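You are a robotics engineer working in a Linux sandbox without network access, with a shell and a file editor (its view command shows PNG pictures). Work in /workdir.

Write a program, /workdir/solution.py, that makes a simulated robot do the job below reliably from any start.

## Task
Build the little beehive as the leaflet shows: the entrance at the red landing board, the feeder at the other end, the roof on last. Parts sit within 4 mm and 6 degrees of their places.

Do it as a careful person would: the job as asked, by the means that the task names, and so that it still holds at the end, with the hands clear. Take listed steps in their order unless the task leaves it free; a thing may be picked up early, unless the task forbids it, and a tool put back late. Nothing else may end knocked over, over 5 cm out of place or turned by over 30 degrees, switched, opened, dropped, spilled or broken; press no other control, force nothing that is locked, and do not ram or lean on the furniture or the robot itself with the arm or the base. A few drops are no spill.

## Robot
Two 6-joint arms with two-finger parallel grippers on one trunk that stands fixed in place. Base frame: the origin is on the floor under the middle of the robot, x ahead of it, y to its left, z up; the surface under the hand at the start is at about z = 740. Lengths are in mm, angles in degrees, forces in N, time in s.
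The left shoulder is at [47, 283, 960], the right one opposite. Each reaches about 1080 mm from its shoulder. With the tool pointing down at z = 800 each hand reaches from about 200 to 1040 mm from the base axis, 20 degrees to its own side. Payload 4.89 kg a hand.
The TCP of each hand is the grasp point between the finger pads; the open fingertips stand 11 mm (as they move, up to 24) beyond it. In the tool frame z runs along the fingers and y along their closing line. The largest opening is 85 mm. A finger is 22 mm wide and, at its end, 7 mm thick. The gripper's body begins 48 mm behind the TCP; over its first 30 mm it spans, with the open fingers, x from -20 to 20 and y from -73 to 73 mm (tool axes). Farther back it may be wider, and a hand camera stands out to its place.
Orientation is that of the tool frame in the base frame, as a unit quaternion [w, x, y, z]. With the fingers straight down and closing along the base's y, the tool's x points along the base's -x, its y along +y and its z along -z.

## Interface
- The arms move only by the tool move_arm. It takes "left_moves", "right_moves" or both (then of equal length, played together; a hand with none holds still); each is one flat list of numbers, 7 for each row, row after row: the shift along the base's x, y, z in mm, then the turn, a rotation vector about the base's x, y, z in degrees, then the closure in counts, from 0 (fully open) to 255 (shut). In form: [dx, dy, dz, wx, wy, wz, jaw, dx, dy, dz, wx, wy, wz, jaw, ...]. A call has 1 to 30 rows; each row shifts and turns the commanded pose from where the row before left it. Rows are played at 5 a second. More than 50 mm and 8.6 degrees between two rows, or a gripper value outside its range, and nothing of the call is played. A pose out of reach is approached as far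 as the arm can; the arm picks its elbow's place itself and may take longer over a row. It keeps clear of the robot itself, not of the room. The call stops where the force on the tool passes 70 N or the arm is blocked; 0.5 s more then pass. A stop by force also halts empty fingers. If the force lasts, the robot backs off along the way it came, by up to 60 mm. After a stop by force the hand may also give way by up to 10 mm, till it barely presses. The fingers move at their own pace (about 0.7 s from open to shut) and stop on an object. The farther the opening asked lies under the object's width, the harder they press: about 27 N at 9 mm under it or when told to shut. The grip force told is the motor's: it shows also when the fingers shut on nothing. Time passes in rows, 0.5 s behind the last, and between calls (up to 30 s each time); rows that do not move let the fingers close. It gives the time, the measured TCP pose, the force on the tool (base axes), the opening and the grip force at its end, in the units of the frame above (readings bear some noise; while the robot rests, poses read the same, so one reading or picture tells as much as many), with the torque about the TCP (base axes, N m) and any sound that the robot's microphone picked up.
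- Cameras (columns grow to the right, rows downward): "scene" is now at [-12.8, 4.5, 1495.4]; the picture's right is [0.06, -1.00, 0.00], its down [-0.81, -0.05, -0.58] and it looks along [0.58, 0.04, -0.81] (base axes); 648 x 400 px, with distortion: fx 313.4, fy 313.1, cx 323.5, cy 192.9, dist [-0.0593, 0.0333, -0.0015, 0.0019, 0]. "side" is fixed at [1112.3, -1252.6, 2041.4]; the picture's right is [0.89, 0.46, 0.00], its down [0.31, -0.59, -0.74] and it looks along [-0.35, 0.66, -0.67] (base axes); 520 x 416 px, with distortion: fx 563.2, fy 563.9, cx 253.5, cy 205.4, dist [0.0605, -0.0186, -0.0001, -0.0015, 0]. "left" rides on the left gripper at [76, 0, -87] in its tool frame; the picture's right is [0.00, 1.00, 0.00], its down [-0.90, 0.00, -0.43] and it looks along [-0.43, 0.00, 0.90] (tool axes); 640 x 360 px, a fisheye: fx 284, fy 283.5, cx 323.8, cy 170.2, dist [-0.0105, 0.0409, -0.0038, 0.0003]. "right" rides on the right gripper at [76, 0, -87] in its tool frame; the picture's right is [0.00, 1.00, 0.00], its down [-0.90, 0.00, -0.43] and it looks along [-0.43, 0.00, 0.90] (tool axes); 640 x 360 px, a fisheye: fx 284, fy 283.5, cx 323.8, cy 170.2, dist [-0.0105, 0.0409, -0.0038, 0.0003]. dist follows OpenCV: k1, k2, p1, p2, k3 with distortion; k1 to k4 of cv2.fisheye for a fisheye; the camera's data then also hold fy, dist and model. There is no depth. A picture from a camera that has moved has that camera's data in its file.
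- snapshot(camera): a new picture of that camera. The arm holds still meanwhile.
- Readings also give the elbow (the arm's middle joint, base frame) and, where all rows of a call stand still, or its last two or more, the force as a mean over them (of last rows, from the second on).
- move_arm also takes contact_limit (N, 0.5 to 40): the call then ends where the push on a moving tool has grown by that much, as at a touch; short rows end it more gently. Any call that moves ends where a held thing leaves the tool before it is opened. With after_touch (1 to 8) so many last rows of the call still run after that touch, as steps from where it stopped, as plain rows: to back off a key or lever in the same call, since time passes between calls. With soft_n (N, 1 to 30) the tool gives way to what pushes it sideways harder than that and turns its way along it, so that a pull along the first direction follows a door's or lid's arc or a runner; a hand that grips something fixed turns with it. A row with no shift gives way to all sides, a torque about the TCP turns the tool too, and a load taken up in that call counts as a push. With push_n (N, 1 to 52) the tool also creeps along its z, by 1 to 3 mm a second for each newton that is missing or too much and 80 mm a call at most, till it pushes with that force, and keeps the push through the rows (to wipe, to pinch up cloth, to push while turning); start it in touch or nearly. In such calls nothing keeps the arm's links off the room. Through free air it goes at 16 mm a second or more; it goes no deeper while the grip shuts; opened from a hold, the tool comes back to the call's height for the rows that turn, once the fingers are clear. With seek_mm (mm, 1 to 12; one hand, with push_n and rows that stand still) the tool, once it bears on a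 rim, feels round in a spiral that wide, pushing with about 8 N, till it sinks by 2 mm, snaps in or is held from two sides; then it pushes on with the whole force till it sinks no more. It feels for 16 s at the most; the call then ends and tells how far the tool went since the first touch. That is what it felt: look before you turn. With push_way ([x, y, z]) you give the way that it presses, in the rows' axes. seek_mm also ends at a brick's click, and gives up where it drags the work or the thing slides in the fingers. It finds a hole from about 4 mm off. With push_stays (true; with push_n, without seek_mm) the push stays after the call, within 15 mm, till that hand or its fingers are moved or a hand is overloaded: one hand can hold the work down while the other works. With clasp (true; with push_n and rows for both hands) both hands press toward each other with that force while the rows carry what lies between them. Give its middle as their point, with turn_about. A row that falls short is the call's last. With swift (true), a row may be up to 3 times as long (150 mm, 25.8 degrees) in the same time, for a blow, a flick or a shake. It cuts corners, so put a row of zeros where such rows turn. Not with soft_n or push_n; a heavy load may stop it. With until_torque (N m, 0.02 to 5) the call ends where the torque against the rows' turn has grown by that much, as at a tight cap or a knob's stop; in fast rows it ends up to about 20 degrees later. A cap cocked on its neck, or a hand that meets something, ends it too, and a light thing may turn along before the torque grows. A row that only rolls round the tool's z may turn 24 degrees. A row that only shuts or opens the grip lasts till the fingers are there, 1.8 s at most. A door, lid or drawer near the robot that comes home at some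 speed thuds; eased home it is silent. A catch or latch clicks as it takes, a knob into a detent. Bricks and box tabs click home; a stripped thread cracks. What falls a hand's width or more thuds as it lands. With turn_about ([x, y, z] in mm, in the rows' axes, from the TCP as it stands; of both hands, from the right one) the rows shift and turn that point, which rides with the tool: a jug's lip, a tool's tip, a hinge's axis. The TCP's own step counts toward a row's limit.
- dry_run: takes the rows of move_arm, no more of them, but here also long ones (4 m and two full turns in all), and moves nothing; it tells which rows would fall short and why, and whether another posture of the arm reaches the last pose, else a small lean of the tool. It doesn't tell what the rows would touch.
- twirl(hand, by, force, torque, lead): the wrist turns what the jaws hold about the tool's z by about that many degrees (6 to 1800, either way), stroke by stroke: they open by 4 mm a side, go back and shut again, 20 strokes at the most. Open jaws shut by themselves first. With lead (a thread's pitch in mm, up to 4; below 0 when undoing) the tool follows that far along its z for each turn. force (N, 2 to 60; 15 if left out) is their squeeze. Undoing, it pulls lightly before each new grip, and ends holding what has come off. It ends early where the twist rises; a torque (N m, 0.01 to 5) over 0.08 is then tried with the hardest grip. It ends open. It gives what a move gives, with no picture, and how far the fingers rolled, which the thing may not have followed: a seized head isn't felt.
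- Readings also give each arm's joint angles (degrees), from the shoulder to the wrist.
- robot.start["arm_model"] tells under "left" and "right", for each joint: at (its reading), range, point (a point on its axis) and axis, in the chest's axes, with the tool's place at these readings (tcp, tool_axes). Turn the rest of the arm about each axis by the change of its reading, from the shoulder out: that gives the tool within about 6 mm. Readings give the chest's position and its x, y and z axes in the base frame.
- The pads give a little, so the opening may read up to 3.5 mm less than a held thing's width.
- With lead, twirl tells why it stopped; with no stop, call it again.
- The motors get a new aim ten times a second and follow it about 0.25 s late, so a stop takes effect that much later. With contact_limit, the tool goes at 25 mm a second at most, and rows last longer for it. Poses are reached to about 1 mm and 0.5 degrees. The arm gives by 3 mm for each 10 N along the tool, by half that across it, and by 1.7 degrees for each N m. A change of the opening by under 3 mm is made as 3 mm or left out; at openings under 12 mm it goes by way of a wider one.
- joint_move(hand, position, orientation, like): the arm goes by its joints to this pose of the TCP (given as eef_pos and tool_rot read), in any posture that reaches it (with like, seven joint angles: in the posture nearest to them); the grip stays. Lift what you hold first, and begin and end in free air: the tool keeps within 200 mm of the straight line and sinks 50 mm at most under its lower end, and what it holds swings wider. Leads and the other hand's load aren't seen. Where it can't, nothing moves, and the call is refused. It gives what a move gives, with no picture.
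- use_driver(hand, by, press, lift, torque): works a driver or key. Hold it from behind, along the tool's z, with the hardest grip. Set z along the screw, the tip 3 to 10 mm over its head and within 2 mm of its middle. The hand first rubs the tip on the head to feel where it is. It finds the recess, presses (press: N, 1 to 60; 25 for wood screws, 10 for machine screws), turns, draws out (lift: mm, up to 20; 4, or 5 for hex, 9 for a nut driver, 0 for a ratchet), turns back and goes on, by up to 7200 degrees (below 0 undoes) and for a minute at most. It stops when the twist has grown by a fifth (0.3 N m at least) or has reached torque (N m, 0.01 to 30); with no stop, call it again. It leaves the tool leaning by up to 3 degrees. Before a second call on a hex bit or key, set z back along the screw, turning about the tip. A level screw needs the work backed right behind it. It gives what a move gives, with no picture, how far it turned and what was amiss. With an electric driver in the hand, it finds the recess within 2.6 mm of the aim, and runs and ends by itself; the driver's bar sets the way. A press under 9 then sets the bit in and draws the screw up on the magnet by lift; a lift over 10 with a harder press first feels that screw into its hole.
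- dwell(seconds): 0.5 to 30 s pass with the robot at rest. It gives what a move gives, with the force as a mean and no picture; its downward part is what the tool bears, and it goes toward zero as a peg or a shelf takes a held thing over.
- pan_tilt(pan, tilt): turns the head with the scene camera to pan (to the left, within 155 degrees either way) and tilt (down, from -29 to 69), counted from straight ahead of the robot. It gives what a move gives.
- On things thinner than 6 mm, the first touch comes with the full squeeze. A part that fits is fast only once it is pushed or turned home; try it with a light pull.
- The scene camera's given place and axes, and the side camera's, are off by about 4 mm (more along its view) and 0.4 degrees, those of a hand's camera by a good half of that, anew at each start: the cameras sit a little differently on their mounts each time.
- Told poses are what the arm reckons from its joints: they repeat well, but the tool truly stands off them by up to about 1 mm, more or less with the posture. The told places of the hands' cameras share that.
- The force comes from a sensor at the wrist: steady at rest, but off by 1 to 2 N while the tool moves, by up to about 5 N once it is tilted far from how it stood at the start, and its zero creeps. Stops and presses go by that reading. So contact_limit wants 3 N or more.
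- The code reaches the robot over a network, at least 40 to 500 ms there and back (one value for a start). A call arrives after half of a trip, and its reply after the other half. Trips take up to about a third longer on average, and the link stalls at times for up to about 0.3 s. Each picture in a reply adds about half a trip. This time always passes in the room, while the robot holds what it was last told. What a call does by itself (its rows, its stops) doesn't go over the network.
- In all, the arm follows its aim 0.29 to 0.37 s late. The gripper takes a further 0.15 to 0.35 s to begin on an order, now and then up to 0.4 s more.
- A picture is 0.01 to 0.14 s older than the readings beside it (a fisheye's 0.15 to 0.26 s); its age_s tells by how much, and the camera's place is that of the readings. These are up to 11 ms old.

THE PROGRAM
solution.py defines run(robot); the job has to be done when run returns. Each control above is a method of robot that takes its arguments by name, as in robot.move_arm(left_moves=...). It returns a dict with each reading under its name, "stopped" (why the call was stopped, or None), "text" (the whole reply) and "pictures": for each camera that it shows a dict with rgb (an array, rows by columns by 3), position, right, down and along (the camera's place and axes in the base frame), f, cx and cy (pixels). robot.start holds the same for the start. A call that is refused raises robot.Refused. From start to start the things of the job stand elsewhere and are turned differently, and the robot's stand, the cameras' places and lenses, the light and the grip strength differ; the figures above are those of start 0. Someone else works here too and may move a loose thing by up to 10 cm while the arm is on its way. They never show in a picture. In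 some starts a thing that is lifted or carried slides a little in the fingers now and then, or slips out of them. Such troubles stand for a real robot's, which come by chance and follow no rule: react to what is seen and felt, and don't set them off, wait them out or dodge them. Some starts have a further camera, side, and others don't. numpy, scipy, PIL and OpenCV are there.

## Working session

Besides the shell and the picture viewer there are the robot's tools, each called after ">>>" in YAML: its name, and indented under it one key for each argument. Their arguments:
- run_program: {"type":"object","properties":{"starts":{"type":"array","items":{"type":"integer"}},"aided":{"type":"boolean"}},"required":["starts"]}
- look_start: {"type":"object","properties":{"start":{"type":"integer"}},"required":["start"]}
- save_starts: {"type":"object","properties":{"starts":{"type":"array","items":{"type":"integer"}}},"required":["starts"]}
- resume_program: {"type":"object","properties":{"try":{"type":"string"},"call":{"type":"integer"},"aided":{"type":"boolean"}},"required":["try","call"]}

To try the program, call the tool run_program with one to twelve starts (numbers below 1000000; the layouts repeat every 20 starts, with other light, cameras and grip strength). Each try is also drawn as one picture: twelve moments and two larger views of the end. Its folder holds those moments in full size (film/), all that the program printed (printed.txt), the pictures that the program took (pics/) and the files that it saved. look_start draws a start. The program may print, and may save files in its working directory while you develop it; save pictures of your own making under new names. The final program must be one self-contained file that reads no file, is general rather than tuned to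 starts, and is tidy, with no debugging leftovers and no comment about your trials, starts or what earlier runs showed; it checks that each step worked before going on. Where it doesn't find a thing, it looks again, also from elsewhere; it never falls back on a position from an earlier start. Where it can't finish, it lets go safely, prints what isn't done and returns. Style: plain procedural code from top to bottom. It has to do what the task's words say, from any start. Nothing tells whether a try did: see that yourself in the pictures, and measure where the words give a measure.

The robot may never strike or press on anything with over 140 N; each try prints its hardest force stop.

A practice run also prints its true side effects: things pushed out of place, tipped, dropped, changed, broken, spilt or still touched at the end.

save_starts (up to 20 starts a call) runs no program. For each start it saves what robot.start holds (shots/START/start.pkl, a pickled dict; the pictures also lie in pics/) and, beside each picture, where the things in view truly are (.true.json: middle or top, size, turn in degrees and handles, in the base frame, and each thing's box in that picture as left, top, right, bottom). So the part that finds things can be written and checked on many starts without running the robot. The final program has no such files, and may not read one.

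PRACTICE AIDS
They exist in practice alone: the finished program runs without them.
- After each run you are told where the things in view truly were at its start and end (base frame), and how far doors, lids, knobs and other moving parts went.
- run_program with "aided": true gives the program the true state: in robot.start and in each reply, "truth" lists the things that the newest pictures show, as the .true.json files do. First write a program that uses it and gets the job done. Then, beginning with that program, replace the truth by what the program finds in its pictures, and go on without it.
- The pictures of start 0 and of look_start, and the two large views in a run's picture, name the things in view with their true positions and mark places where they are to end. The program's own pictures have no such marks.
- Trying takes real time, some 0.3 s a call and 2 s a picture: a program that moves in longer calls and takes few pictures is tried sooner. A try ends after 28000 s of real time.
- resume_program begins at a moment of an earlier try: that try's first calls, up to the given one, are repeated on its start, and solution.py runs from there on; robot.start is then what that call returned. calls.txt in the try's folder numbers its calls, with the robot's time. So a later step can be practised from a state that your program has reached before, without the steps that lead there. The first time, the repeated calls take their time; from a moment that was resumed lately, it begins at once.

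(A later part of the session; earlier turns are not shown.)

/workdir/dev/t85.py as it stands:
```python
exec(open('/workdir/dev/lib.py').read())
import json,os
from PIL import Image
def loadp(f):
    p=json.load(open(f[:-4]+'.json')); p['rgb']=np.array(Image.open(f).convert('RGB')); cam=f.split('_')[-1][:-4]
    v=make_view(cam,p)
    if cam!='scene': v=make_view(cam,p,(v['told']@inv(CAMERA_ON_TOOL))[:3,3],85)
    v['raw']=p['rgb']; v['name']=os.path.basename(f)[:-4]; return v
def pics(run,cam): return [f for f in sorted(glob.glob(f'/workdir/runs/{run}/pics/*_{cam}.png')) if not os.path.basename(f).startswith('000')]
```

>>> run_program:
  starts: [307,317,310,303,315,302]

```text
start 307: the program ran to its end; ended at 1035 s after 440 calls; force stops 0; side effects: none; picture: runs/044_start307/film.png
truly, at the start (base frame, mm): grooved post middle [320.0, 30.0, 810.0], turned -90.0 degrees; grooved post middle [320.0, -28.0, 810.0], turned -90.0 degrees; grooved post middle [320.0, -86.0, 810.0], turned -90.0 degrees; grooved post middle [320.0, -144.0, 810.0], turned -90.0 degrees; notched side wall middle [602.0, 218.0, 803.0], turned -90.0 degrees; notched side wall middle [560.0, 218.0, 803.0], turned -90.0 degrees; plain end wall middle [518.0, 288.0, 803.0], turned -90.0 degrees; entrance wall middle [513.0, 148.0, 803.0], turned -90.0 degrees; entrance slide middle [320.0, -186.0, 781.0], turned 0.0 degrees; syrup feeder middle [552.0, -325.0, 799.0], turned -90.0 degrees; comb frame middle [552.0, -361.0, 800.0], turned -90.0 degrees; comb frame middle [552.0, -397.0, 800.0], turned -90.0 degrees; comb frame middle [552.0, -433.0, 800.0], turned -90.0 degrees; comb frame middle [552.0, -469.0, 800.0], turned -90.0 degrees; comb frame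 middle [552.0, -505.0, 800.0], turned -90.0 degrees; crown board middle [346.0, -427.0, 752.0], turned -87.0 degrees
truly, at the end (base frame, mm): grooved post middle [418.0, -208.0, 815.0], turned -179.0 degrees; grooved post middle [418.0, 29.0, 815.0], turned 90.0 degrees; grooved post middle [552.0, 29.0, 815.0], turned 0.0 degrees; grooved post middle [552.0, -208.0, 816.0], turned -90.0 degrees; notched side wall middle [417.0, -89.0, 819.0], turned 90.0 degrees; notched side wall middle [552.0, -89.0, 819.0], turned -90.0 degrees; plain end wall middle [484.0, 28.0, 819.0], turned 0.0 degrees; entrance wall middle [485.0, -212.0, 819.0], turned 0.0 degrees; entrance slide middle [485.0, -224.0, 787.0], turned 0.0 degrees; syrup feeder middle [485.0, 2.0, 827.0], turned 90.0 degrees; comb frame middle [485.0, -71.0, 828.0], turned -90.0 degrees; comb frame middle [485.0, -143.0, 828.0], turned -90.0 degrees; comb frame middle [486.0, -107.0, 828.0], turned -90.0 degrees; comb frame middle [485.0, -34.0, 828.0], turned -90.0 degrees; comb frame middle [484.0, -179.0, 828.0], turned -90.0 degrees; crown board middle [485.0, -89.0, 886.0], turned -90.0 degrees
The hive is built.

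start 317: the program ran to its end; ended at 1013 s after 440 calls; force stops 0; side effects: none; picture: runs/044_start317/film.png
truly, at the start (base frame, mm): grooved post middle [320.0, 30.0, 810.0], turned -90.0 degrees; grooved post middle [320.0, -28.0, 810.0], turned -90.0 degrees; grooved post middle [320.0, -86.0, 810.0], turned -90.0 degrees; grooved post middle [320.0, -144.0, 810.0], turned -90.0 degrees; notched side wall middle [602.0, 218.0, 803.0], turned -90.0 degrees; notched side wall middle [560.0, 218.0, 803.0], turned -90.0 degrees; plain end wall middle [518.0, 288.0, 803.0], turned -90.0 degrees; entrance wall middle [513.0, 148.0, 803.0], turned -90.0 degrees; entrance slide middle [320.0, -186.0, 781.0], turned 0.0 degrees; syrup feeder middle [552.0, -325.0, 799.0], turned -90.0 degrees; comb frame middle [552.0, -361.0, 800.0], turned -90.0 degrees; comb frame middle [552.0, -397.0, 800.0], turned -90.0 degrees; comb frame middle [552.0, -433.0, 800.0], turned -90.0 degrees; comb frame middle [552.0, -469.0, 800.0], turned -90.0 degrees; comb frame middle [552.0, -505.0, 800.0], turned -90.0 degrees; crown board middle [356.0, -471.0, 752.0], turned -94.0 degrees
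truly, at the end (base frame, mm): grooved post middle [418.0, -208.0, 815.0], turned 180.0 degrees; grooved post middle [418.0, 28.0, 816.0], turned 91.0 degrees; grooved post middle [552.0, 28.0, 815.0], turned 0.0 degrees; grooved post middle [552.0, -208.0, 816.0], turned -89.0 degrees; notched side wall middle [419.0, -90.0, 819.0], turned 90.0 degrees; notched side wall middle [552.0, -89.0, 819.0], turned -90.0 degrees; plain end wall middle [484.0, 28.0, 819.0], turned 0.0 degrees; entrance wall middle [485.0, -214.0, 819.0], turned 0.0 degrees; entrance slide middle [486.0, -225.0, 787.0], turned 0.0 degrees; syrup feeder middle [485.0, 1.0, 827.0], turned 90.0 degrees; comb frame middle [486.0, -71.0, 828.0], turned -90.0 degrees; comb frame middle [485.0, -36.0, 828.0], turned -90.0 degrees; comb frame middle [486.0, -143.0, 828.0], turned -90.0 degrees; comb frame middle [486.0, -108.0, 828.0], turned -90.0 degrees; comb frame middle [485.0, -180.0, 828.0], turned -90.0 degrees; crown board middle [485.0, -90.0, 886.0], turned -90.0 degrees
The hive is built.

start 310: the program ran to its end; ended at 1086 s after 426 calls; force stops 0; side effects: none; picture: runs/044_start310/film.png
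truly, at the start (base frame, mm): grooved post middle [470.0, 130.0, 810.0], turned -90.0 degrees; grooved post middle [470.0, 72.0, 810.0], turned -90.0 degrees; grooved post middle [470.0, 14.0, 810.0], turned -90.0 degrees; grooved post middle [470.0, -44.0, 810.0], turned -90.0 degrees; notched side wall middle [752.0, 318.0, 803.0], turned -90.0 degrees; notched side wall middle [710.0, 318.0, 803.0], turned -90.0 degrees; plain end wall middle [668.0, 388.0, 803.0], turned -90.0 degrees; entrance wall middle [663.0, 248.0, 803.0], turned -90.0 degrees; entrance slide middle [470.0, -86.0, 781.0], turned 0.0 degrees; syrup feeder middle [702.0, -225.0, 799.0], turned -90.0 degrees; comb frame middle [702.0, -261.0, 800.0], turned -90.0 degrees; comb frame middle [702.0, -297.0, 800.0], turned -90.0 degrees; comb frame middle [702.0, -333.0, 800.0], turned -90.0 degrees; comb frame middle [702.0, -369.0, 800.0], turned -90.0 degrees; comb frame middle [702.0, -405.0, 800.0], turned -90.0 degrees; crown board middle [518.0, -332.0, 752.0], turned -86.0 degrees
truly, at the end (base frame, mm): grooved post middle [702.0, -108.0, 815.0], turned -92.0 degrees; grooved post middle [568.0, 128.0, 815.0], turned 91.0 degrees; grooved post middle [702.0, 128.0, 815.0], turned 0.0 degrees; grooved post middle [568.0, -108.0, 815.0], turned -180.0 degrees; notched side wall middle [568.0, 11.0, 819.0], turned 90.0 degrees; notched side wall middle [702.0, 11.0, 819.0], turned -90.0 degrees; plain end wall middle [634.0, 128.0, 819.0], turned 0.0 degrees; entrance wall middle [635.0, -112.0, 819.0], turned 0.0 degrees; entrance slide middle [635.0, -124.0, 787.0], turned 0.0 degrees; syrup feeder middle [634.0, 102.0, 827.0], turned 90.0 degrees; comb frame middle [635.0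, 65.0, 828.0], turned -90.0 degrees; comb frame middle [636.0, -43.0, 828.0], turned -90.0 degrees; comb frame middle [635.0, -7.0, 828.0], turned -90.0 degrees; comb frame middle [635.0, 30.0, 828.0], turned -90.0 degrees; comb frame middle [635.0, -79.0, 828.0], turned -90.0 degrees; crown board middle [635.0, 11.0, 886.0], turned -90.0 degrees
The hive is built.

start 303: the program ran to its end; ended at 1000 s after 427 calls; force stops 0; side effects: none; picture: runs/044_start303/film.png
truly, at the start (base frame, mm): grooved post middle [270.0, 130.0, 810.0], turned -90.0 degrees; grooved post middle [270.0, 72.0, 810.0], turned -90.0 degrees; grooved post middle [270.0, 14.0, 810.0], turned -90.0 degrees; grooved post middle [270.0, -44.0, 810.0], turned -90.0 degrees; notched side wall middle [552.0, 318.0, 803.0], turned -90.0 degrees; notched side wall middle [510.0, 318.0, 803.0], turned -90.0 degrees; plain end wall middle [468.0, 388.0, 803.0], turned -90.0 degrees; entrance wall middle [463.0, 248.0, 803.0], turned -90.0 degrees; entrance slide middle [270.0, -86.0, 781.0], turned 0.0 degrees; syrup feeder middle [502.0, -225.0, 799.0], turned -90.0 degrees; comb frame middle [502.0, -261.0, 800.0], turned -90.0 degrees; comb frame middle [502.0, -297.0, 800.0], turned -90.0 degrees; comb frame middle [502.0, -333.0, 800.0], turned -90.0 degrees; comb frame middle [502.0, -369.0, 800.0], turned -90.0 degrees; comb frame middle [502.0, -405.0, 800.0], turned -90.0 degrees; crown board middle [295.0, -348.0, 752.0], turned -93.0 degrees
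truly, at the end (base frame, mm): grooved post middle [502.0, -109.0, 815.0], turned -90.0 degrees; grooved post middle [368.0, 127.0, 815.0], turned 90.0 degrees; grooved post middle [502.0, 128.0, 815.0], turned 1.0 degrees; grooved post middle [368.0, -108.0, 815.0], turned -180.0 degrees; notched side wall middle [369.0, 10.0, 819.0], turned -90.0 degrees; notched side wall middle [503.0, 9.0, 819.0], turned -90.0 degrees; plain end wall middle [435.0, 127.0, 819.0], turned 0.0 degrees; entrance wall middle [435.0, -113.0, 819.0], turned 0.0 degrees; entrance slide middle [435.0, -125.0, 787.0], turned 0.0 degrees; syrup feeder middle [436.0, 99.0, 827.0], turned 90.0 degrees; comb frame middle [435.0, 63.0, 828.0], turned -90.0 degrees; comb frame middle [436.0, 27.0, 828.0], turned -90.0 degrees; comb frame middle [436.0, -44.0, 828.0], turned -90.0 degrees; comb frame middle [436.0, -9.0, 828.0], turned -90.0 degrees; comb frame middle [436.0, -80.0, 828.0], turned -90.0 degrees; crown board middle [436.0, 10.0, 886.0], turned -90.0 degrees
The hive is built.

start 315: the program ran to its end; ended at 1159 s after 454 calls; force stops 0; side effects: none; picture: runs/044_start315/film.png
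truly, at the start (base frame, mm): grooved post middle [470.0, 130.0, 810.0], turned -90.0 degrees; grooved post middle [470.0, 72.0, 810.0], turned -90.0 degrees; grooved post middle [470.0, 14.0, 810.0], turned -90.0 degrees; grooved post middle [470.0, -44.0, 810.0], turned -90.0 degrees; notched side wall middle [752.0, 318.0, 803.0], turned -90.0 degrees; notched side wall middle [710.0, 318.0, 803.0], turned -90.0 degrees; plain end wall middle [668.0, 388.0, 803.0], turned -90.0 degrees; entrance wall middle [663.0, 248.0, 803.0], turned -90.0 degrees; entrance slide middle [470.0, -86.0, 781.0], turned 0.0 degrees; syrup feeder middle [702.0, -225.0, 799.0], turned -90.0 degrees; comb frame middle [702.0, -261.0, 800.0], turned -90.0 degrees; comb frame middle [702.0, -297.0, 800.0], turned -90.0 degrees; comb frame middle [702.0, -333.0, 800.0], turned -90.0 degrees; comb frame middle [702.0, -369.0, 800.0], turned -90.0 degrees; comb frame middle [702.0, -405.0, 800.0], turned -90.0 degrees; crown board middle [498.0, -363.0, 752.0], turned -92.0 degrees
truly, at the end (base frame, mm): grooved post middle [702.0, -108.0, 815.0], turned -91.0 degrees; grooved post middle [568.0, 128.0, 815.0], turned 90.0 degrees; grooved post middle [703.0, 128.0, 815.0], turned 0.0 degrees; grooved post middle [568.0, -108.0, 815.0], turned 179.0 degrees; notched side wall middle [568.0, 11.0, 819.0], turned -90.0 degrees; notched side wall middle [703.0, 11.0, 819.0], turned -90.0 degrees; plain end wall middle [635.0, 129.0, 819.0], turned 0.0 degrees; entrance wall middle [635.0, -113.0, 819.0], turned 0.0 degrees; entrance slide middle [636.0, -124.0, 787.0], turned 0.0 degrees; syrup feeder middle [636.0, 101.0, 827.0], turned 90.0 degrees; comb frame middle [635.0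, -79.0, 828.0], turned -90.0 degrees; comb frame middle [636.0, -43.0, 828.0], turned -90.0 degrees; comb frame middle [635.0, -7.0, 828.0], turned -90.0 degrees; comb frame middle [635.0, 29.0, 828.0], turned -90.0 degrees; comb frame middle [635.0, 65.0, 828.0], turned -90.0 degrees; crown board middle [635.0, 11.0, 886.0], turned -90.0 degrees
The hive is built.

start 302: the program ran to its end; ended at 1147 s after 448 calls; force stops 0; side effects: none; picture: runs/044_start302/film.png
truly, at the start (base frame, mm): grooved post middle [320.0, 30.0, 810.0], turned -90.0 degrees; grooved post middle [320.0, -28.0, 810.0], turned -90.0 degrees; grooved post middle [320.0, -86.0, 810.0], turned -90.0 degrees; grooved post middle [320.0, -144.0, 810.0], turned -90.0 degrees; notched side wall middle [602.0, 218.0, 803.0], turned -90.0 degrees; notched side wall middle [560.0, 218.0, 803.0], turned -90.0 degrees; plain end wall middle [518.0, 288.0, 803.0], turned -90.0 degrees; entrance wall middle [513.0, 148.0, 803.0], turned -90.0 degrees; entrance slide middle [635.0, -254.0, 747.0], turned -11.0 degrees; syrup feeder middle [667.0, -406.0, 787.0], turned -167.0 degrees; comb frame middle [552.0, -361.0, 800.0], turned -90.0 degrees; comb frame middle [552.0, -397.0, 800.0], turned -90.0 degrees; comb frame middle [552.0, -433.0, 800.0], turned -90.0 degrees; comb frame middle [552.0, -469.0, 800.0], turned -90.0 degrees; comb frame middle [552.0, -505.0, 800.0], turned -90.0 degrees; crown board middle [348.0, -441.0, 752.0], turned -87.0 degrees
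truly, at the end (base frame, mm): grooved post middle [552.0, -209.0, 815.0], turned -90.0 degrees; grooved post middle [552.0, 28.0, 815.0], turned 3.0 degrees; grooved post middle [419.0, 27.0, 815.0], turned 90.0 degrees; grooved post middle [418.0, -208.0, 815.0], turned 180.0 degrees; notched side wall middle [419.0, -91.0, 819.0], turned 90.0 degrees; notched side wall middle [553.0, -91.0, 819.0], turned -90.0 degrees; plain end wall middle [486.0, 27.0, 819.0], turned 0.0 degrees; entrance wall middle [485.0, -213.0, 819.0], turned 0.0 degrees; entrance slide middle [486.0, -225.0, 787.0], turned 0.0 degrees; syrup feeder middle [486.0, -1.0, 827.0], turned 90.0 degrees; comb frame middle [486.0, -37.0, 828.0], turned -90.0 degrees; comb frame middle [487.0, -145.0, 828.0], turned -90.0 degrees; comb frame middle [486.0, -109.0, 828.0], turned -90.0 degrees; comb frame middle [486.0, -73.0, 828.0], turned -90.0 degrees; comb frame middle [486.0, -180.0, 828.0], turned -90.0 degrees; crown board middle [486.0, -90.0, 886.0], turned -90.0 degrees
The hive is built.
```

```bash
cd /workdir && cmp solution.py dev/solution_044.py && ls runs | tail -15 && cat dev/t90.py
```

```text
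040_start288
040_start290
040_start293
040_start295
040_start297
040_start299
041_start297
042_start297
043_start297
044_start302
044_start303
044_start307
044_start310
044_start315
044_start317
import glob, os
from PIL import Image, ImageDraw
runs = sorted(glob.glob('runs/038_*')) + sorted(glob.glob('runs/039_*'))
print(Image.open(runs[0] + '/film.png').size, os.listdir(runs[0]), sorted(os.listdir(runs[0] + '/film')))
W = Image.new('RGB', (640 * 3, 400 * 4), 'white')
for i, r in enumerate(runs):
    im = Image.open(r + '/film.png').convert('RGB').crop((0, 600, 640, 1000))
    d = ImageDraw.Draw(im); d.rectangle((0, 388, 100, 400), fill='black'); d.text((1, 388), r[5:], fill='yellow')
    W.paste(im, (i % 3 * 640, i // 3 * 400))
W.save('dev/m1.png')
W = Image.new('RGB', (240 * 8, 135 * 12), 'white')
for i, r in enumerate(runs):
    fs = sorted(glob.glob(r + '/pics/*.png'), key=lambda f: int(os.path.basename(f).split('_')[0]))
    for j, f in enumerate(fs[-11:-3]):
        im = Image.open(f).convert('RGB').resize((240, 135), Image.LANCZOS)
        d = ImageDraw.Draw(im); d.rectangle((0, 0, 90, 11), fill='black'); d.text((1, 0), r[-3:] + ' ' + os.path.basename(f)[:-4], fill='yellow')
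        W.paste(im, (j * 240, i * 135))
W.save('dev/m2.png')
```

>>> run_program:
  starts: [301,309,318,311]

```text
start 301: the program ran to its end; ended at 1082 s after 458 calls; force stops 0; side effects: none; picture: runs/045_start301/film.png
truly, at the start (base frame, mm): grooved post middle [370.0, 80.0, 810.0], turned -90.0 degrees; grooved post middle [370.0, 22.0, 810.0], turned -90.0 degrees; grooved post middle [370.0, -36.0, 810.0], turned -90.0 degrees; grooved post middle [369.0, -94.0, 810.0], turned -91.0 degrees; notched side wall middle [652.0, 268.0, 803.0], turned -90.0 degrees; notched side wall middle [610.0, 268.0, 803.0], turned -90.0 degrees; plain end wall middle [568.0, 338.0, 803.0], turned -90.0 degrees; entrance wall middle [563.0, 198.0, 803.0], turned -90.0 degrees; entrance slide middle [403.0, -99.0, 759.0], turned -89.0 degrees; syrup feeder middle [602.0, -275.0, 799.0], turned -90.0 degrees; comb frame middle [602.0, -311.0, 800.0], turned -90.0 degrees; comb frame middle [602.0, -347.0, 800.0], turned -90.0 degrees; comb frame middle [602.0, -383.0, 800.0], turned -90.0 degrees; comb frame middle [602.0, -419.0, 800.0], turned -90.0 degrees; comb frame middle [602.0, -455.0, 800.0], turned -90.0 degrees; crown board middle [394.0, -401.0, 752.0], turned -93.0 degrees
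truly, at the end (base frame, mm): grooved post middle [602.0, -158.0, 815.0], turned -91.0 degrees; grooved post middle [602.0, 78.0, 815.0], turned 0.0 degrees; grooved post middle [468.0, 78.0, 815.0], turned 90.0 degrees; grooved post middle [468.0, -158.0, 815.0], turned 180.0 degrees; notched side wall middle [468.0, -40.0, 819.0], turned -90.0 degrees; notched side wall middle [602.0, -40.0, 819.0], turned -90.0 degrees; plain end wall middle [535.0, 78.0, 819.0], turned 0.0 degrees; entrance wall middle [534.0, -162.0, 819.0], turned 0.0 degrees; entrance slide middle [535.0, -174.0, 787.0], turned 0.0 degrees; syrup feeder middle [535.0, 51.0, 827.0], turned 90.0 degrees; comb frame middle [536.0, 14.0, 828.0], turned -90.0 degrees; comb frame middle [536.0, -94.0, 828.0], turned -90.0 degrees; comb frame middle [536.0, -58.0, 828.0], turned -90.0 degrees; comb frame middle [536.0, -21.0, 828.0], turned -90.0 degrees; comb frame middle [535.0, -129.0, 828.0], turned -90.0 degrees; crown board middle [535.0, -40.0, 886.0], turned -90.0 degrees
The hive is built.

start 309: the program ran to its end; ended at 1229 s after 460 calls; force stops 0; side effects: none; picture: runs/045_start309/film.png
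truly, at the start (base frame, mm): grooved post middle [470.0, 130.0, 810.0], turned -90.0 degrees; grooved post middle [470.0, 72.0, 810.0], turned -90.0 degrees; grooved post middle [470.0, 14.0, 810.0], turned -90.0 degrees; grooved post middle [470.0, -44.0, 810.0], turned -90.0 degrees; notched side wall middle [752.0, 318.0, 803.0], turned -90.0 degrees; notched side wall middle [710.0, 318.0, 803.0], turned -90.0 degrees; plain end wall middle [668.0, 388.0, 803.0], turned -90.0 degrees; entrance wall middle [663.0, 248.0, 803.0], turned -90.0 degrees; entrance slide middle [499.0, 203.0, 747.0], turned 143.0 degrees; syrup feeder middle [702.0, -225.0, 799.0], turned -90.0 degrees; comb frame middle [702.0, -261.0, 800.0], turned -90.0 degrees; comb frame middle [702.0, -297.0, 800.0], turned -90.0 degrees; comb frame middle [702.0, -333.0, 800.0], turned -90.0 degrees; comb frame middle [702.0, -369.0, 800.0], turned -90.0 degrees; comb frame middle [702.0, -405.0, 800.0], turned -90.0 degrees; crown board middle [531.0, -383.0, 752.0], turned -91.0 degrees
truly, at the end (base frame, mm): grooved post middle [568.0, -108.0, 815.0], turned 180.0 degrees; grooved post middle [568.0, 127.0, 815.0], turned 90.0 degrees; grooved post middle [702.0, 128.0, 815.0], turned 0.0 degrees; grooved post middle [702.0, -108.0, 815.0], turned -90.0 degrees; notched side wall middle [568.0, 10.0, 819.0], turned 90.0 degrees; notched side wall middle [702.0, 11.0, 819.0], turned -90.0 degrees; plain end wall middle [634.0, 128.0, 819.0], turned 0.0 degrees; entrance wall middle [635.0, -113.0, 819.0], turned 0.0 degrees; entrance slide middle [635.0, -124.0, 787.0], turned 0.0 degrees; syrup feeder middle [635.0, 101.0, 827.0], turned 90.0 degrees; comb frame middle [636.0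, -80.0, 828.0], turned -90.0 degrees; comb frame middle [635.0, -43.0, 828.0], turned -90.0 degrees; comb frame middle [635.0, -7.0, 828.0], turned -90.0 degrees; comb frame middle [635.0, 29.0, 828.0], turned -90.0 degrees; comb frame middle [635.0, 65.0, 828.0], turned -90.0 degrees; crown board middle [635.0, 11.0, 886.0], turned -90.0 degrees
The hive is built.

start 318: the program ran to its end; ended at 1228 s after 488 calls; force stops 0; side effects: none; picture: runs/045_start318/film.png
truly, at the start (base frame, mm): grooved post middle [370.0, 80.0, 810.0], turned -90.0 degrees; grooved post middle [370.0, 22.0, 810.0], turned -90.0 degrees; grooved post middle [370.0, -36.0, 810.0], turned -90.0 degrees; grooved post middle [370.0, -94.0, 810.0], turned -90.0 degrees; notched side wall middle [652.0, 268.0, 803.0], turned -90.0 degrees; notched side wall middle [610.0, 268.0, 803.0], turned -90.0 degrees; plain end wall middle [568.0, 338.0, 803.0], turned -90.0 degrees; entrance wall middle [563.0, 198.0, 803.0], turned -90.0 degrees; entrance slide middle [370.0, -136.0, 781.0], turned 0.0 degrees; syrup feeder middle [602.0, -275.0, 799.0], turned -90.0 degrees; comb frame middle [602.0, -311.0, 800.0], turned -90.0 degrees; comb frame middle [602.0, -347.0, 800.0], turned -90.0 degrees; comb frame middle [602.0, -383.0, 800.0], turned -90.0 degrees; comb frame middle [602.0, -419.0, 800.0], turned -90.0 degrees; comb frame middle [602.0, -455.0, 800.0], turned -90.0 degrees; crown board middle [418.0, -412.0, 752.0], turned -88.0 degrees
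truly, at the end (base frame, mm): grooved post middle [468.0, -158.0, 815.0], turned 180.0 degrees; grooved post middle [468.0, 78.0, 815.0], turned 90.0 degrees; grooved post middle [602.0, 78.0, 815.0], turned 0.0 degrees; grooved post middle [602.0, -158.0, 815.0], turned -89.0 degrees; notched side wall middle [468.0, -40.0, 819.0], turned 90.0 degrees; notched side wall middle [602.0, -40.0, 819.0], turned 90.0 degrees; plain end wall middle [535.0, 77.0, 819.0], turned 0.0 degrees; entrance wall middle [535.0, -163.0, 819.0], turned 0.0 degrees; entrance slide middle [536.0, -174.0, 787.0], turned 0.0 degrees; syrup feeder middle [535.0, 51.0, 827.0], turned 90.0 degrees; comb frame middle [535.0, 15.0, 828.0], turned -90.0 degrees; comb frame middle [535.0, -94.0, 828.0], turned -90.0 degrees; comb frame middle [536.0, -57.0, 828.0], turned -90.0 degrees; comb frame middle [535.0, -22.0, 828.0], turned -90.0 degrees; comb frame middle [535.0, -130.0, 828.0], turned -90.0 degrees; crown board middle [536.0, -39.0, 886.0], turned -90.0 degrees
The hive is built.

start 311: the program ran to its end; ended at 1089 s after 453 calls; force stops 0; side effects: none; picture: runs/045_start311/film.png
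truly, at the start (base frame, mm): grooved post middle [270.0, 230.0, 810.0], turned -90.0 degrees; grooved post middle [270.0, 172.0, 810.0], turned -90.0 degrees; grooved post middle [270.0, 114.0, 810.0], turned -90.0 degrees; grooved post middle [270.0, 56.0, 810.0], turned -90.0 degrees; notched side wall middle [552.0, 418.0, 803.0], turned -90.0 degrees; notched side wall middle [510.0, 418.0, 803.0], turned -90.0 degrees; plain end wall middle [468.0, 488.0, 803.0], turned -90.0 degrees; entrance wall middle [463.0, 348.0, 803.0], turned -90.0 degrees; entrance slide middle [591.0, 128.0, 747.0], turned -178.0 degrees; syrup feeder middle [502.0, -125.0, 799.0], turned -90.0 degrees; comb frame middle [502.0, -161.0, 800.0], turned -90.0 degrees; comb frame middle [502.0, -197.0, 800.0], turned -90.0 degrees; comb frame middle [502.0, -233.0, 800.0], turned -90.0 degrees; comb frame middle [502.0, -269.0, 800.0], turned -90.0 degrees; comb frame middle [502.0, -305.0, 800.0], turned -90.0 degrees; crown board middle [300.0, -245.0, 752.0], turned -84.0 degrees
truly, at the end (base frame, mm): grooved post middle [502.0, -8.0, 815.0], turned -91.0 degrees; grooved post middle [368.0, 228.0, 815.0], turned 90.0 degrees; grooved post middle [368.0, -8.0, 815.0], turned -179.0 degrees; grooved post middle [502.0, 228.0, 815.0], turned -1.0 degrees; notched side wall middle [369.0, 110.0, 819.0], turned -90.0 degrees; notched side wall middle [502.0, 110.0, 819.0], turned 90.0 degrees; plain end wall middle [435.0, 227.0, 819.0], turned 0.0 degrees; entrance wall middle [435.0, -12.0, 819.0], turned 0.0 degrees; entrance slide middle [435.0, -24.0, 787.0], turned 0.0 degrees; syrup feeder middle [436.0, 200.0, 827.0], turned 90.0 degrees; comb frame middle [435.0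, 20.0, 828.0], turned -90.0 degrees; comb frame middle [436.0, 56.0, 828.0], turned -90.0 degrees; comb frame middle [436.0, 92.0, 828.0], turned -90.0 degrees; comb frame middle [435.0, 128.0, 828.0], turned -90.0 degrees; comb frame middle [436.0, 164.0, 828.0], turned -90.0 degrees; crown board middle [436.0, 110.0, 886.0], turned -90.0 degrees
The hive is built.
```

```bash
cd /workdir && sed -e "s#runs/038_\*#runs/044_*#; s#runs/039_\*#runs/045_*#" dev/t90.py > dev/t91.py && python3 dev/t91.py && for r in runs/044_* runs/045_*; do echo "$r pics $(ls $r/pics/*.png | wc -l) calls $(wc -l < $r/calls.txt) :: $(cat $r/printed.txt | tr '\n' '|' | cut -c1-200)"; done; cmp solution.py dev/solution_044.py && echo same
```

```text
(1280, 1000) ['film', 'calls.txt', 'solution.py', 'printed.txt', 'pics', 'film.png'] ['00_0s.png', '01_43s.png', '02_77s.png', '03_156s.png', '04_196s.png', '05_283s.png', '06_354s.png', '07_504s.png', '08_627s.png', '09_870s.png', '10_1023s.png', '11_1147s.png']
runs/044_start302 pics 121 calls 448 :: The hive is built.|
runs/044_start303 pics 116 calls 427 :: The hive is built.|
runs/044_start307 pics 120 calls 440 :: The hive is built.|
runs/044_start310 pics 116 calls 426 :: The hive is built.|
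runs/044_start315 pics 126 calls 454 :: The hive is built.|
runs/044_start317 pics 120 calls 440 :: The hive is built.|
runs/045_start301 pics 123 calls 458 :: The hive is built.|
runs/045_start309 pics 125 calls 460 :: The hive is built.|
runs/045_start311 pics 121 calls 453 :: The hive is built.|
runs/045_start318 pics 134 calls 488 :: The hive is built.|
same
```

View /workdir/dev/m1.png

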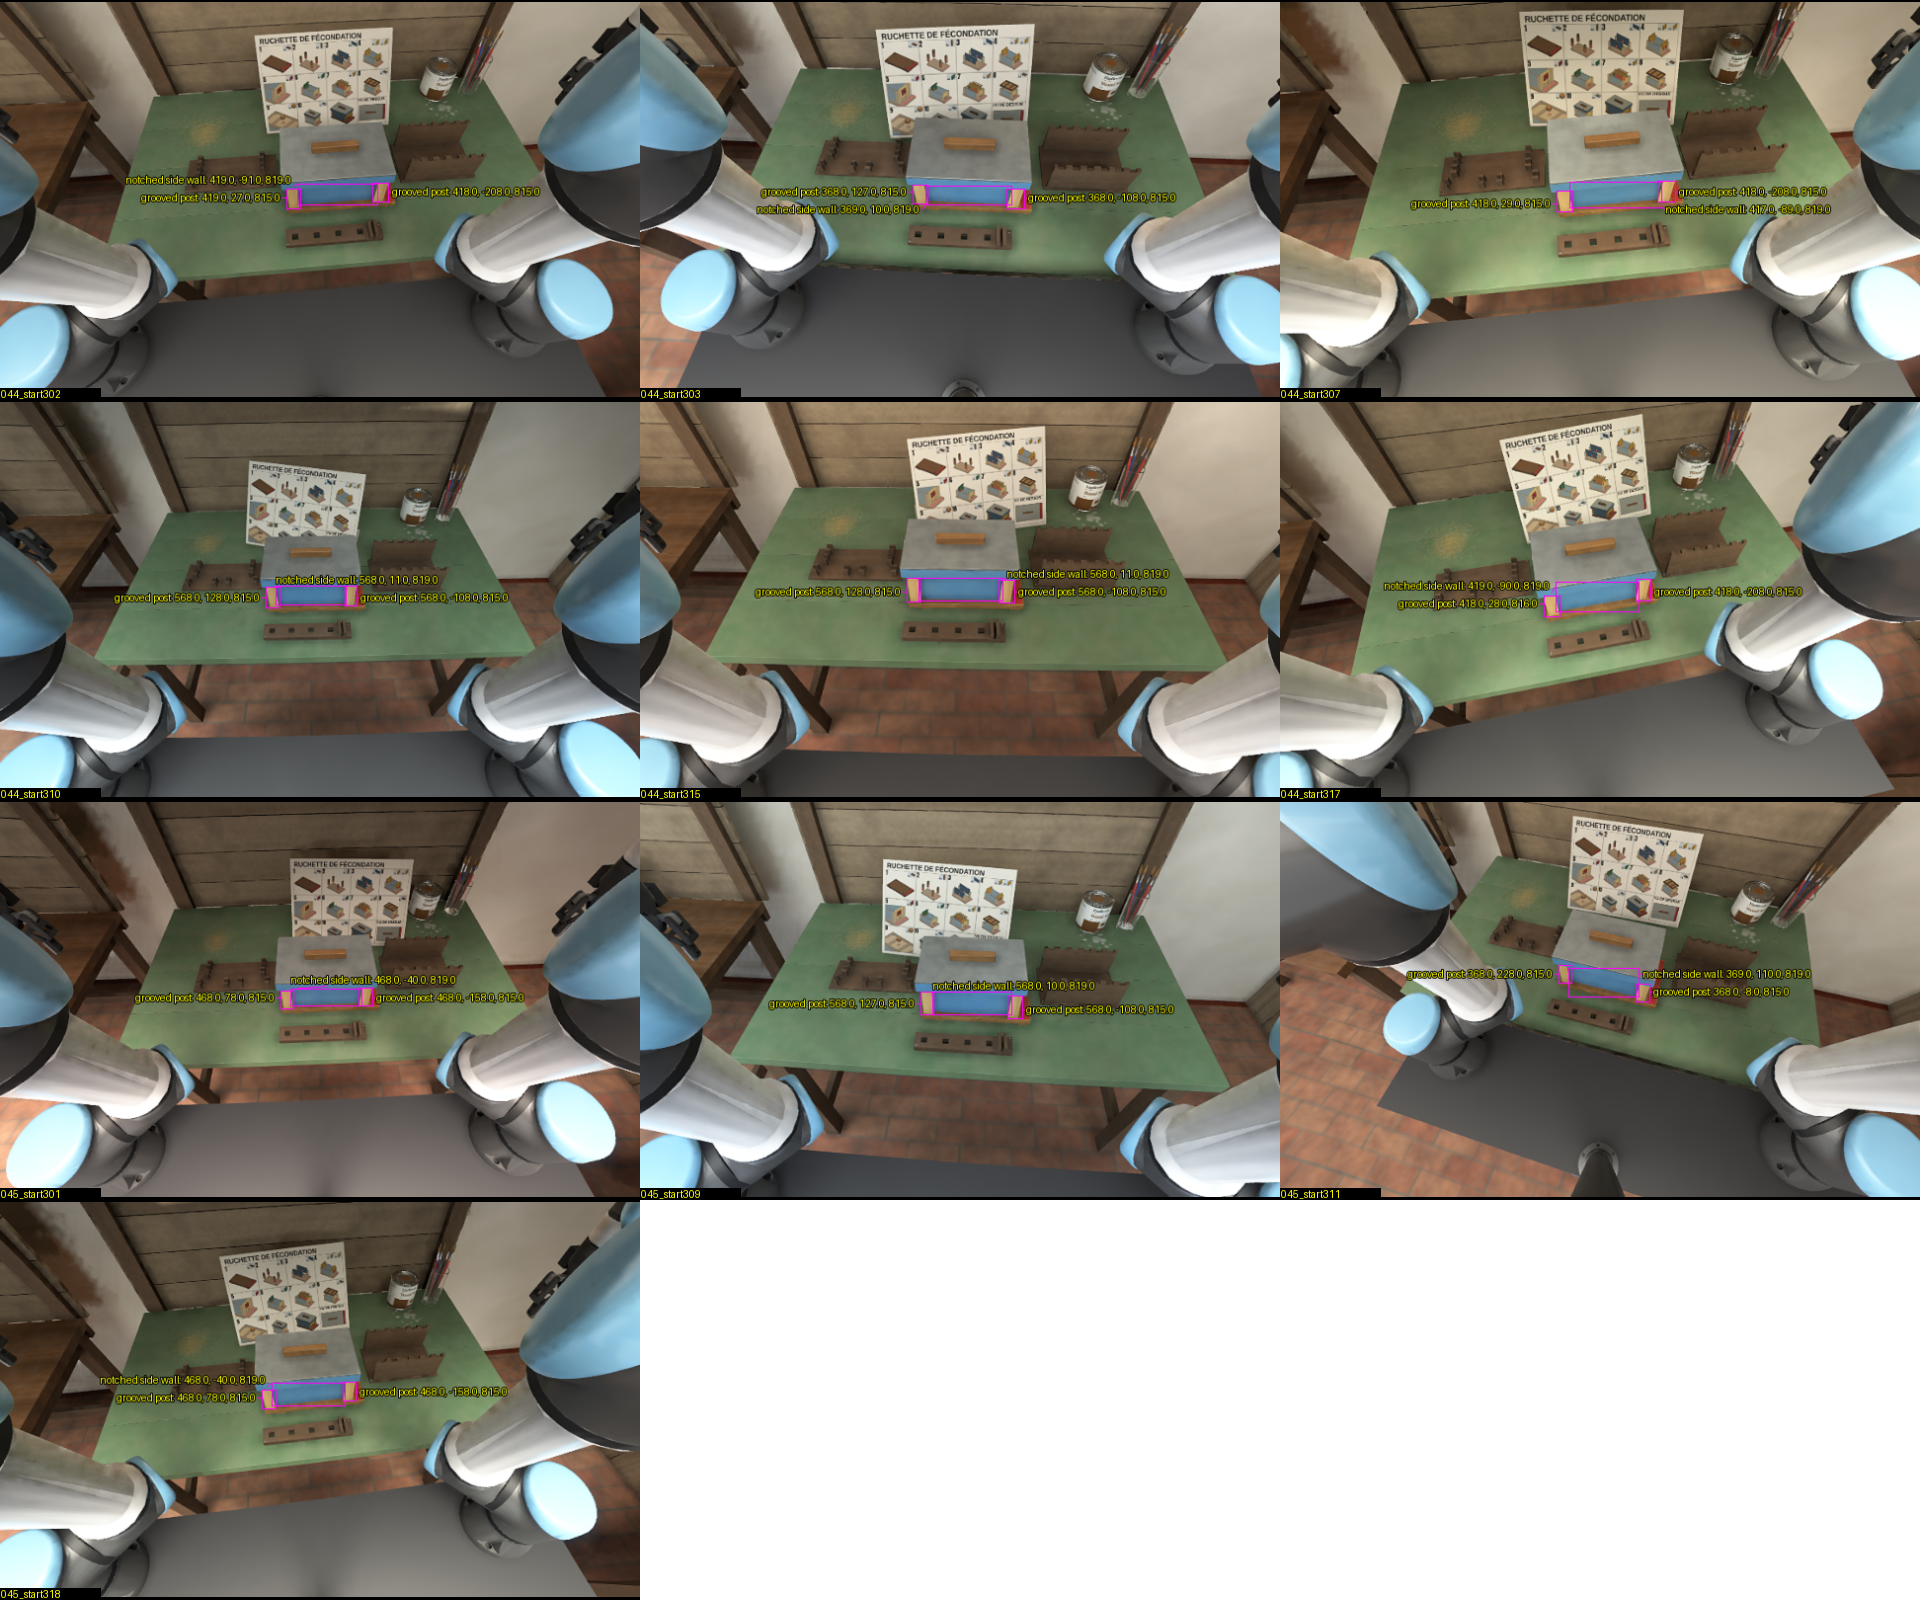

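View /workdir/dev/m2.png

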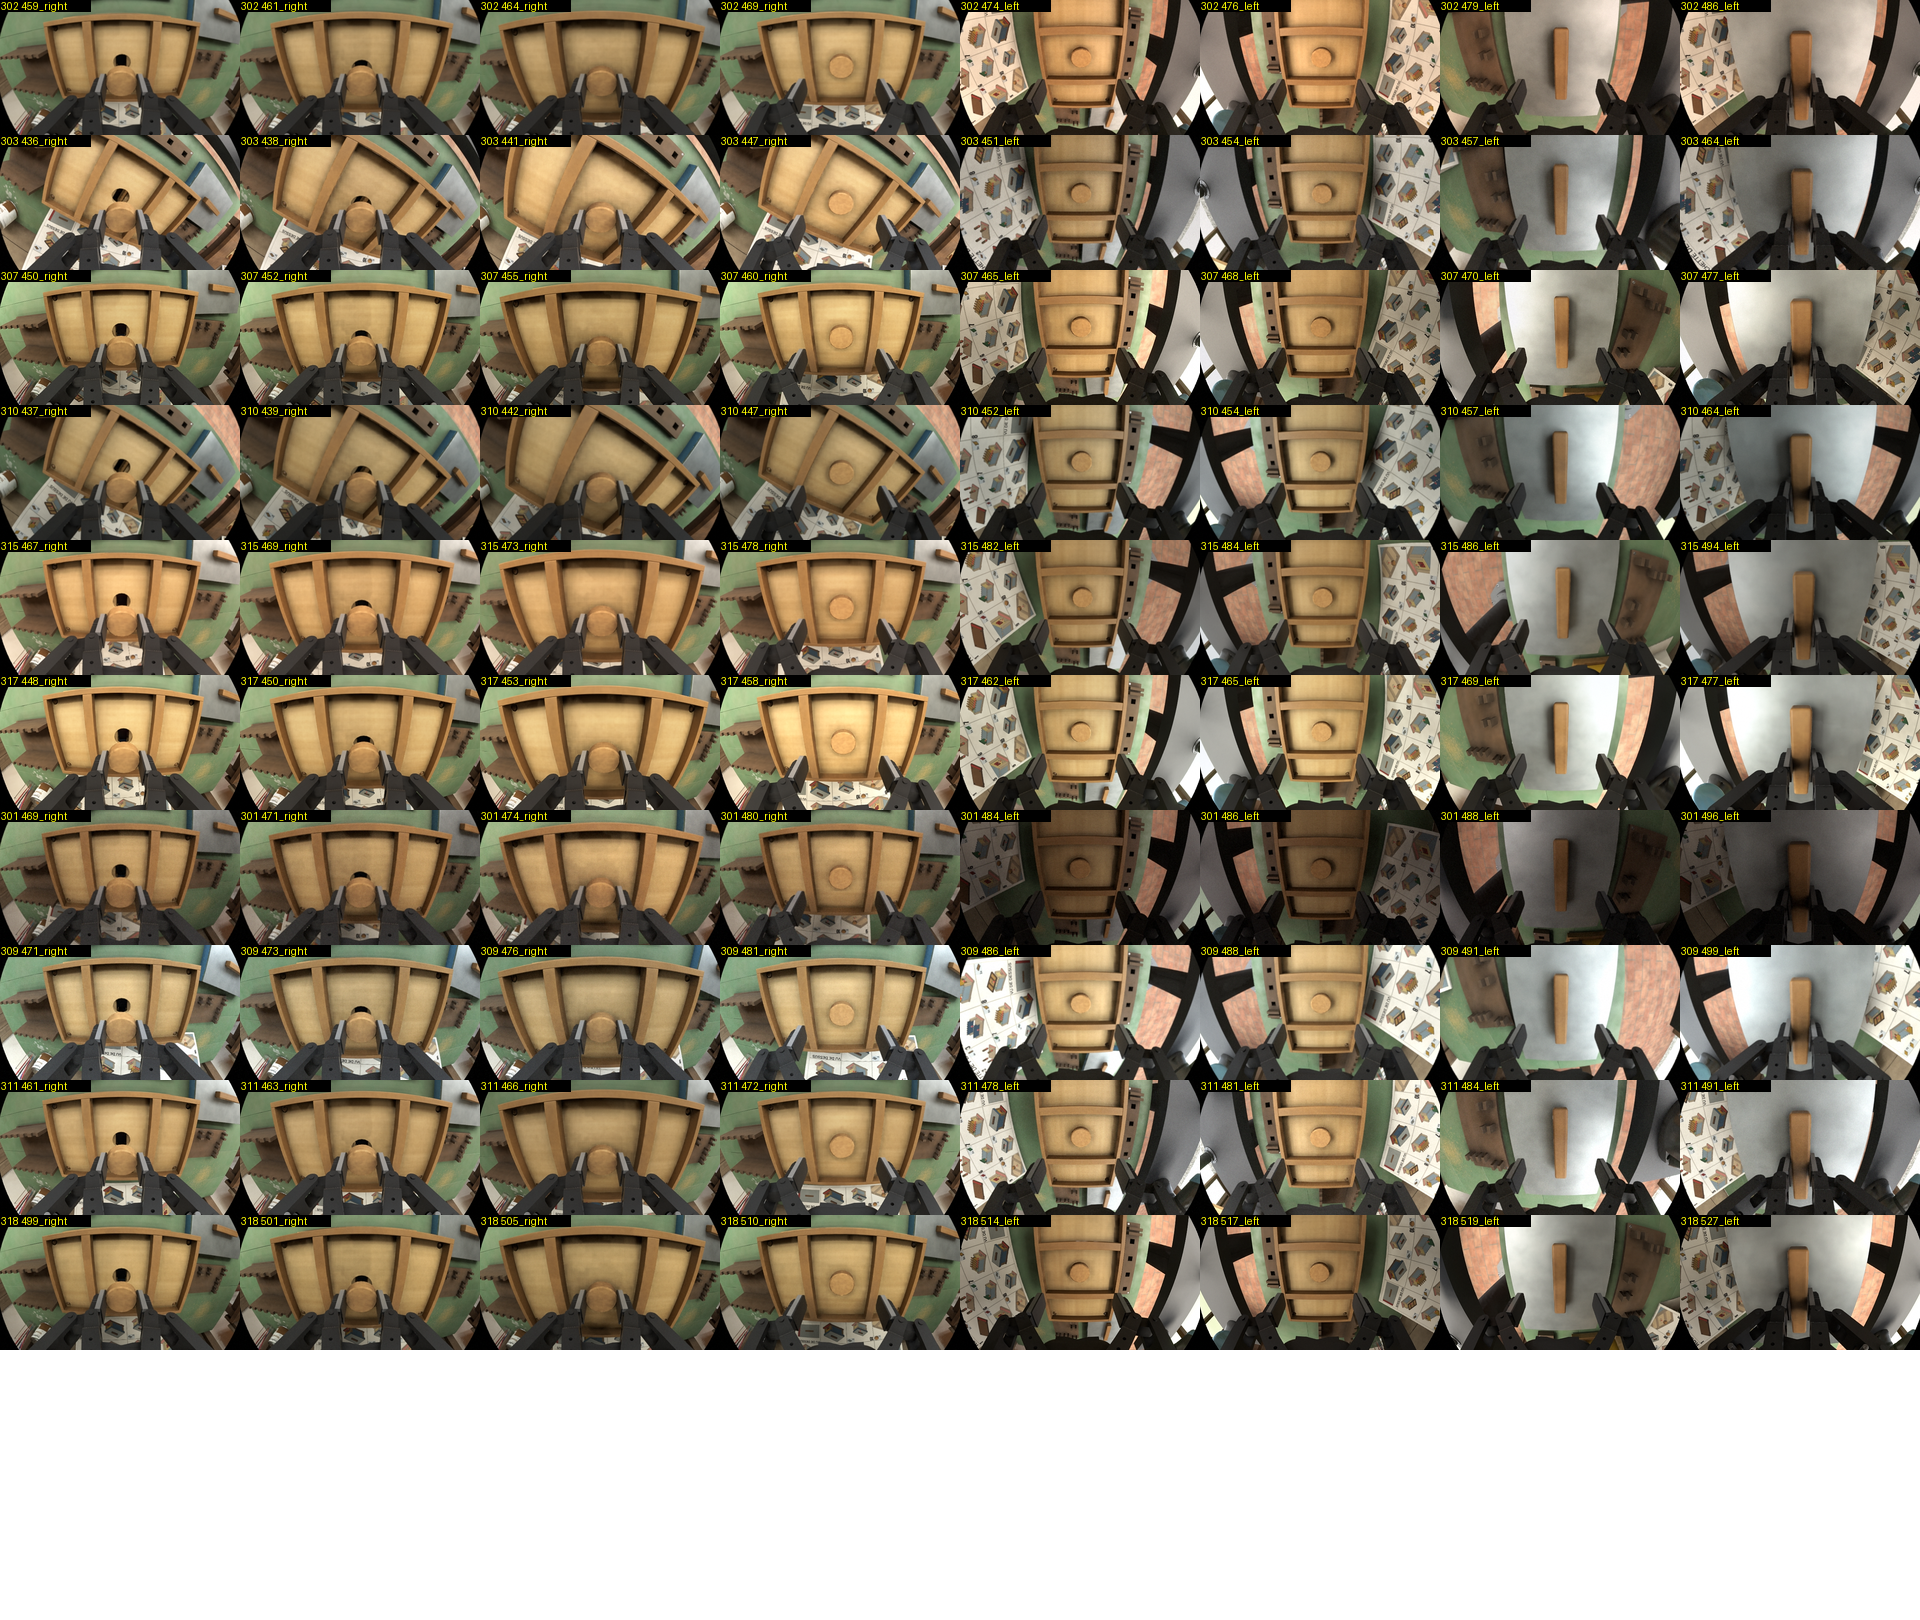

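```bash
cd /workdir && cat dev/sheet.py; head -30 runs/045_start318/calls.txt | cut -c1-220; for r in runs/044_* runs/045_*; do echo "$r: $(grep -ciE 'left the tool|leaves|slip|thud' $r/calls.txt)"; done; python3 dev/sheet.py 045_start318 0 9999 dev/s1.png 160; python3 dev/sheet.py 044_start315 0 9999 dev/s2.png 160; python3 dev/sheet.py 045_start309 0 9999 dev/s3.png 160; python3 dev/sheet.py 045_start301 0 9999 dev/s4.png 160; python3 dev/sheet.py 044_start307 0 9999 dev/s5.png 160; python3 dev/sheet.py 044_start317 0 9999 dev/s6.png 160
```

```text
import sys,glob,os
from PIL import Image, ImageDraw
run,a,b,out=sys.argv[1],int(sys.argv[2]),int(sys.argv[3]),sys.argv[4]
w=int(sys.argv[5]) if len(sys.argv)>5 else 192
fs=sorted(glob.glob(f'runs/{run}/pics/*.png'),key=lambda f:int(os.path.basename(f).split('_')[0]))
fs=[f for f in fs if a<=int(os.path.basename(f).split('_')[0])<=b]
n=1920//w; h=w*9//16
W=Image.new('RGB',(w*n,h*((len(fs)+n-1)//n)),'white')
for i,f in enumerate(fs):
    im=Image.open(f).convert('RGB').resize((w,h),Image.LANCZOS)
    d=ImageDraw.Draw(im); d.rectangle((0,0,60,11),fill='black'); d.text((1,0),os.path.basename(f)[:-4],fill='yellow')
    W.paste(im,((i%n)*w,(i//n)*h))
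W.save(out); print(len(fs),W.size)
1 1.2 s move_arm
2 4.9 s move_arm
3 6.3 s move_arm
4 9.2 s move_arm
5 12.1 s move_arm
6 12.2 s snapshot
7 15.1 s move_arm
8 15.2 s snapshot
9 18.3 s move_arm
10 18.4 s snapshot
11 21.1 s move_arm
12 21.2 s snapshot
13 26.6 s move_arm
14 26.7 s snapshot
15 29.4 s move_arm
16 29.5 s snapshot
17 34.1 s move_arm
18 34.2 s snapshot
19 38.8 s move_arm
20 38.8 s snapshot
21 41.6 s move_arm
22 41.7 s snapshot
23 52.5 s move_arm
24 55.9 s move_arm
25 56.0 s snapshot
26 59.0 s move_arm
27 59.0 s snapshot
28 62.2 s move_arm
29 62.3 s snapshot
30 65.2 s move_arm
runs/044_start302: 0
runs/044_start303: 0
runs/044_start307: 0
runs/044_start310: 0
runs/044_start315: 0
runs/044_start317: 0
runs/045_start301: 0
runs/045_start309: 0
runs/045_start311: 0
runs/045_start318: 0
134 (1920, 1080)
126 (1920, 990)
125 (1920, 990)
123 (1920, 990)
120 (1920, 900)
120 (1920, 900)
```

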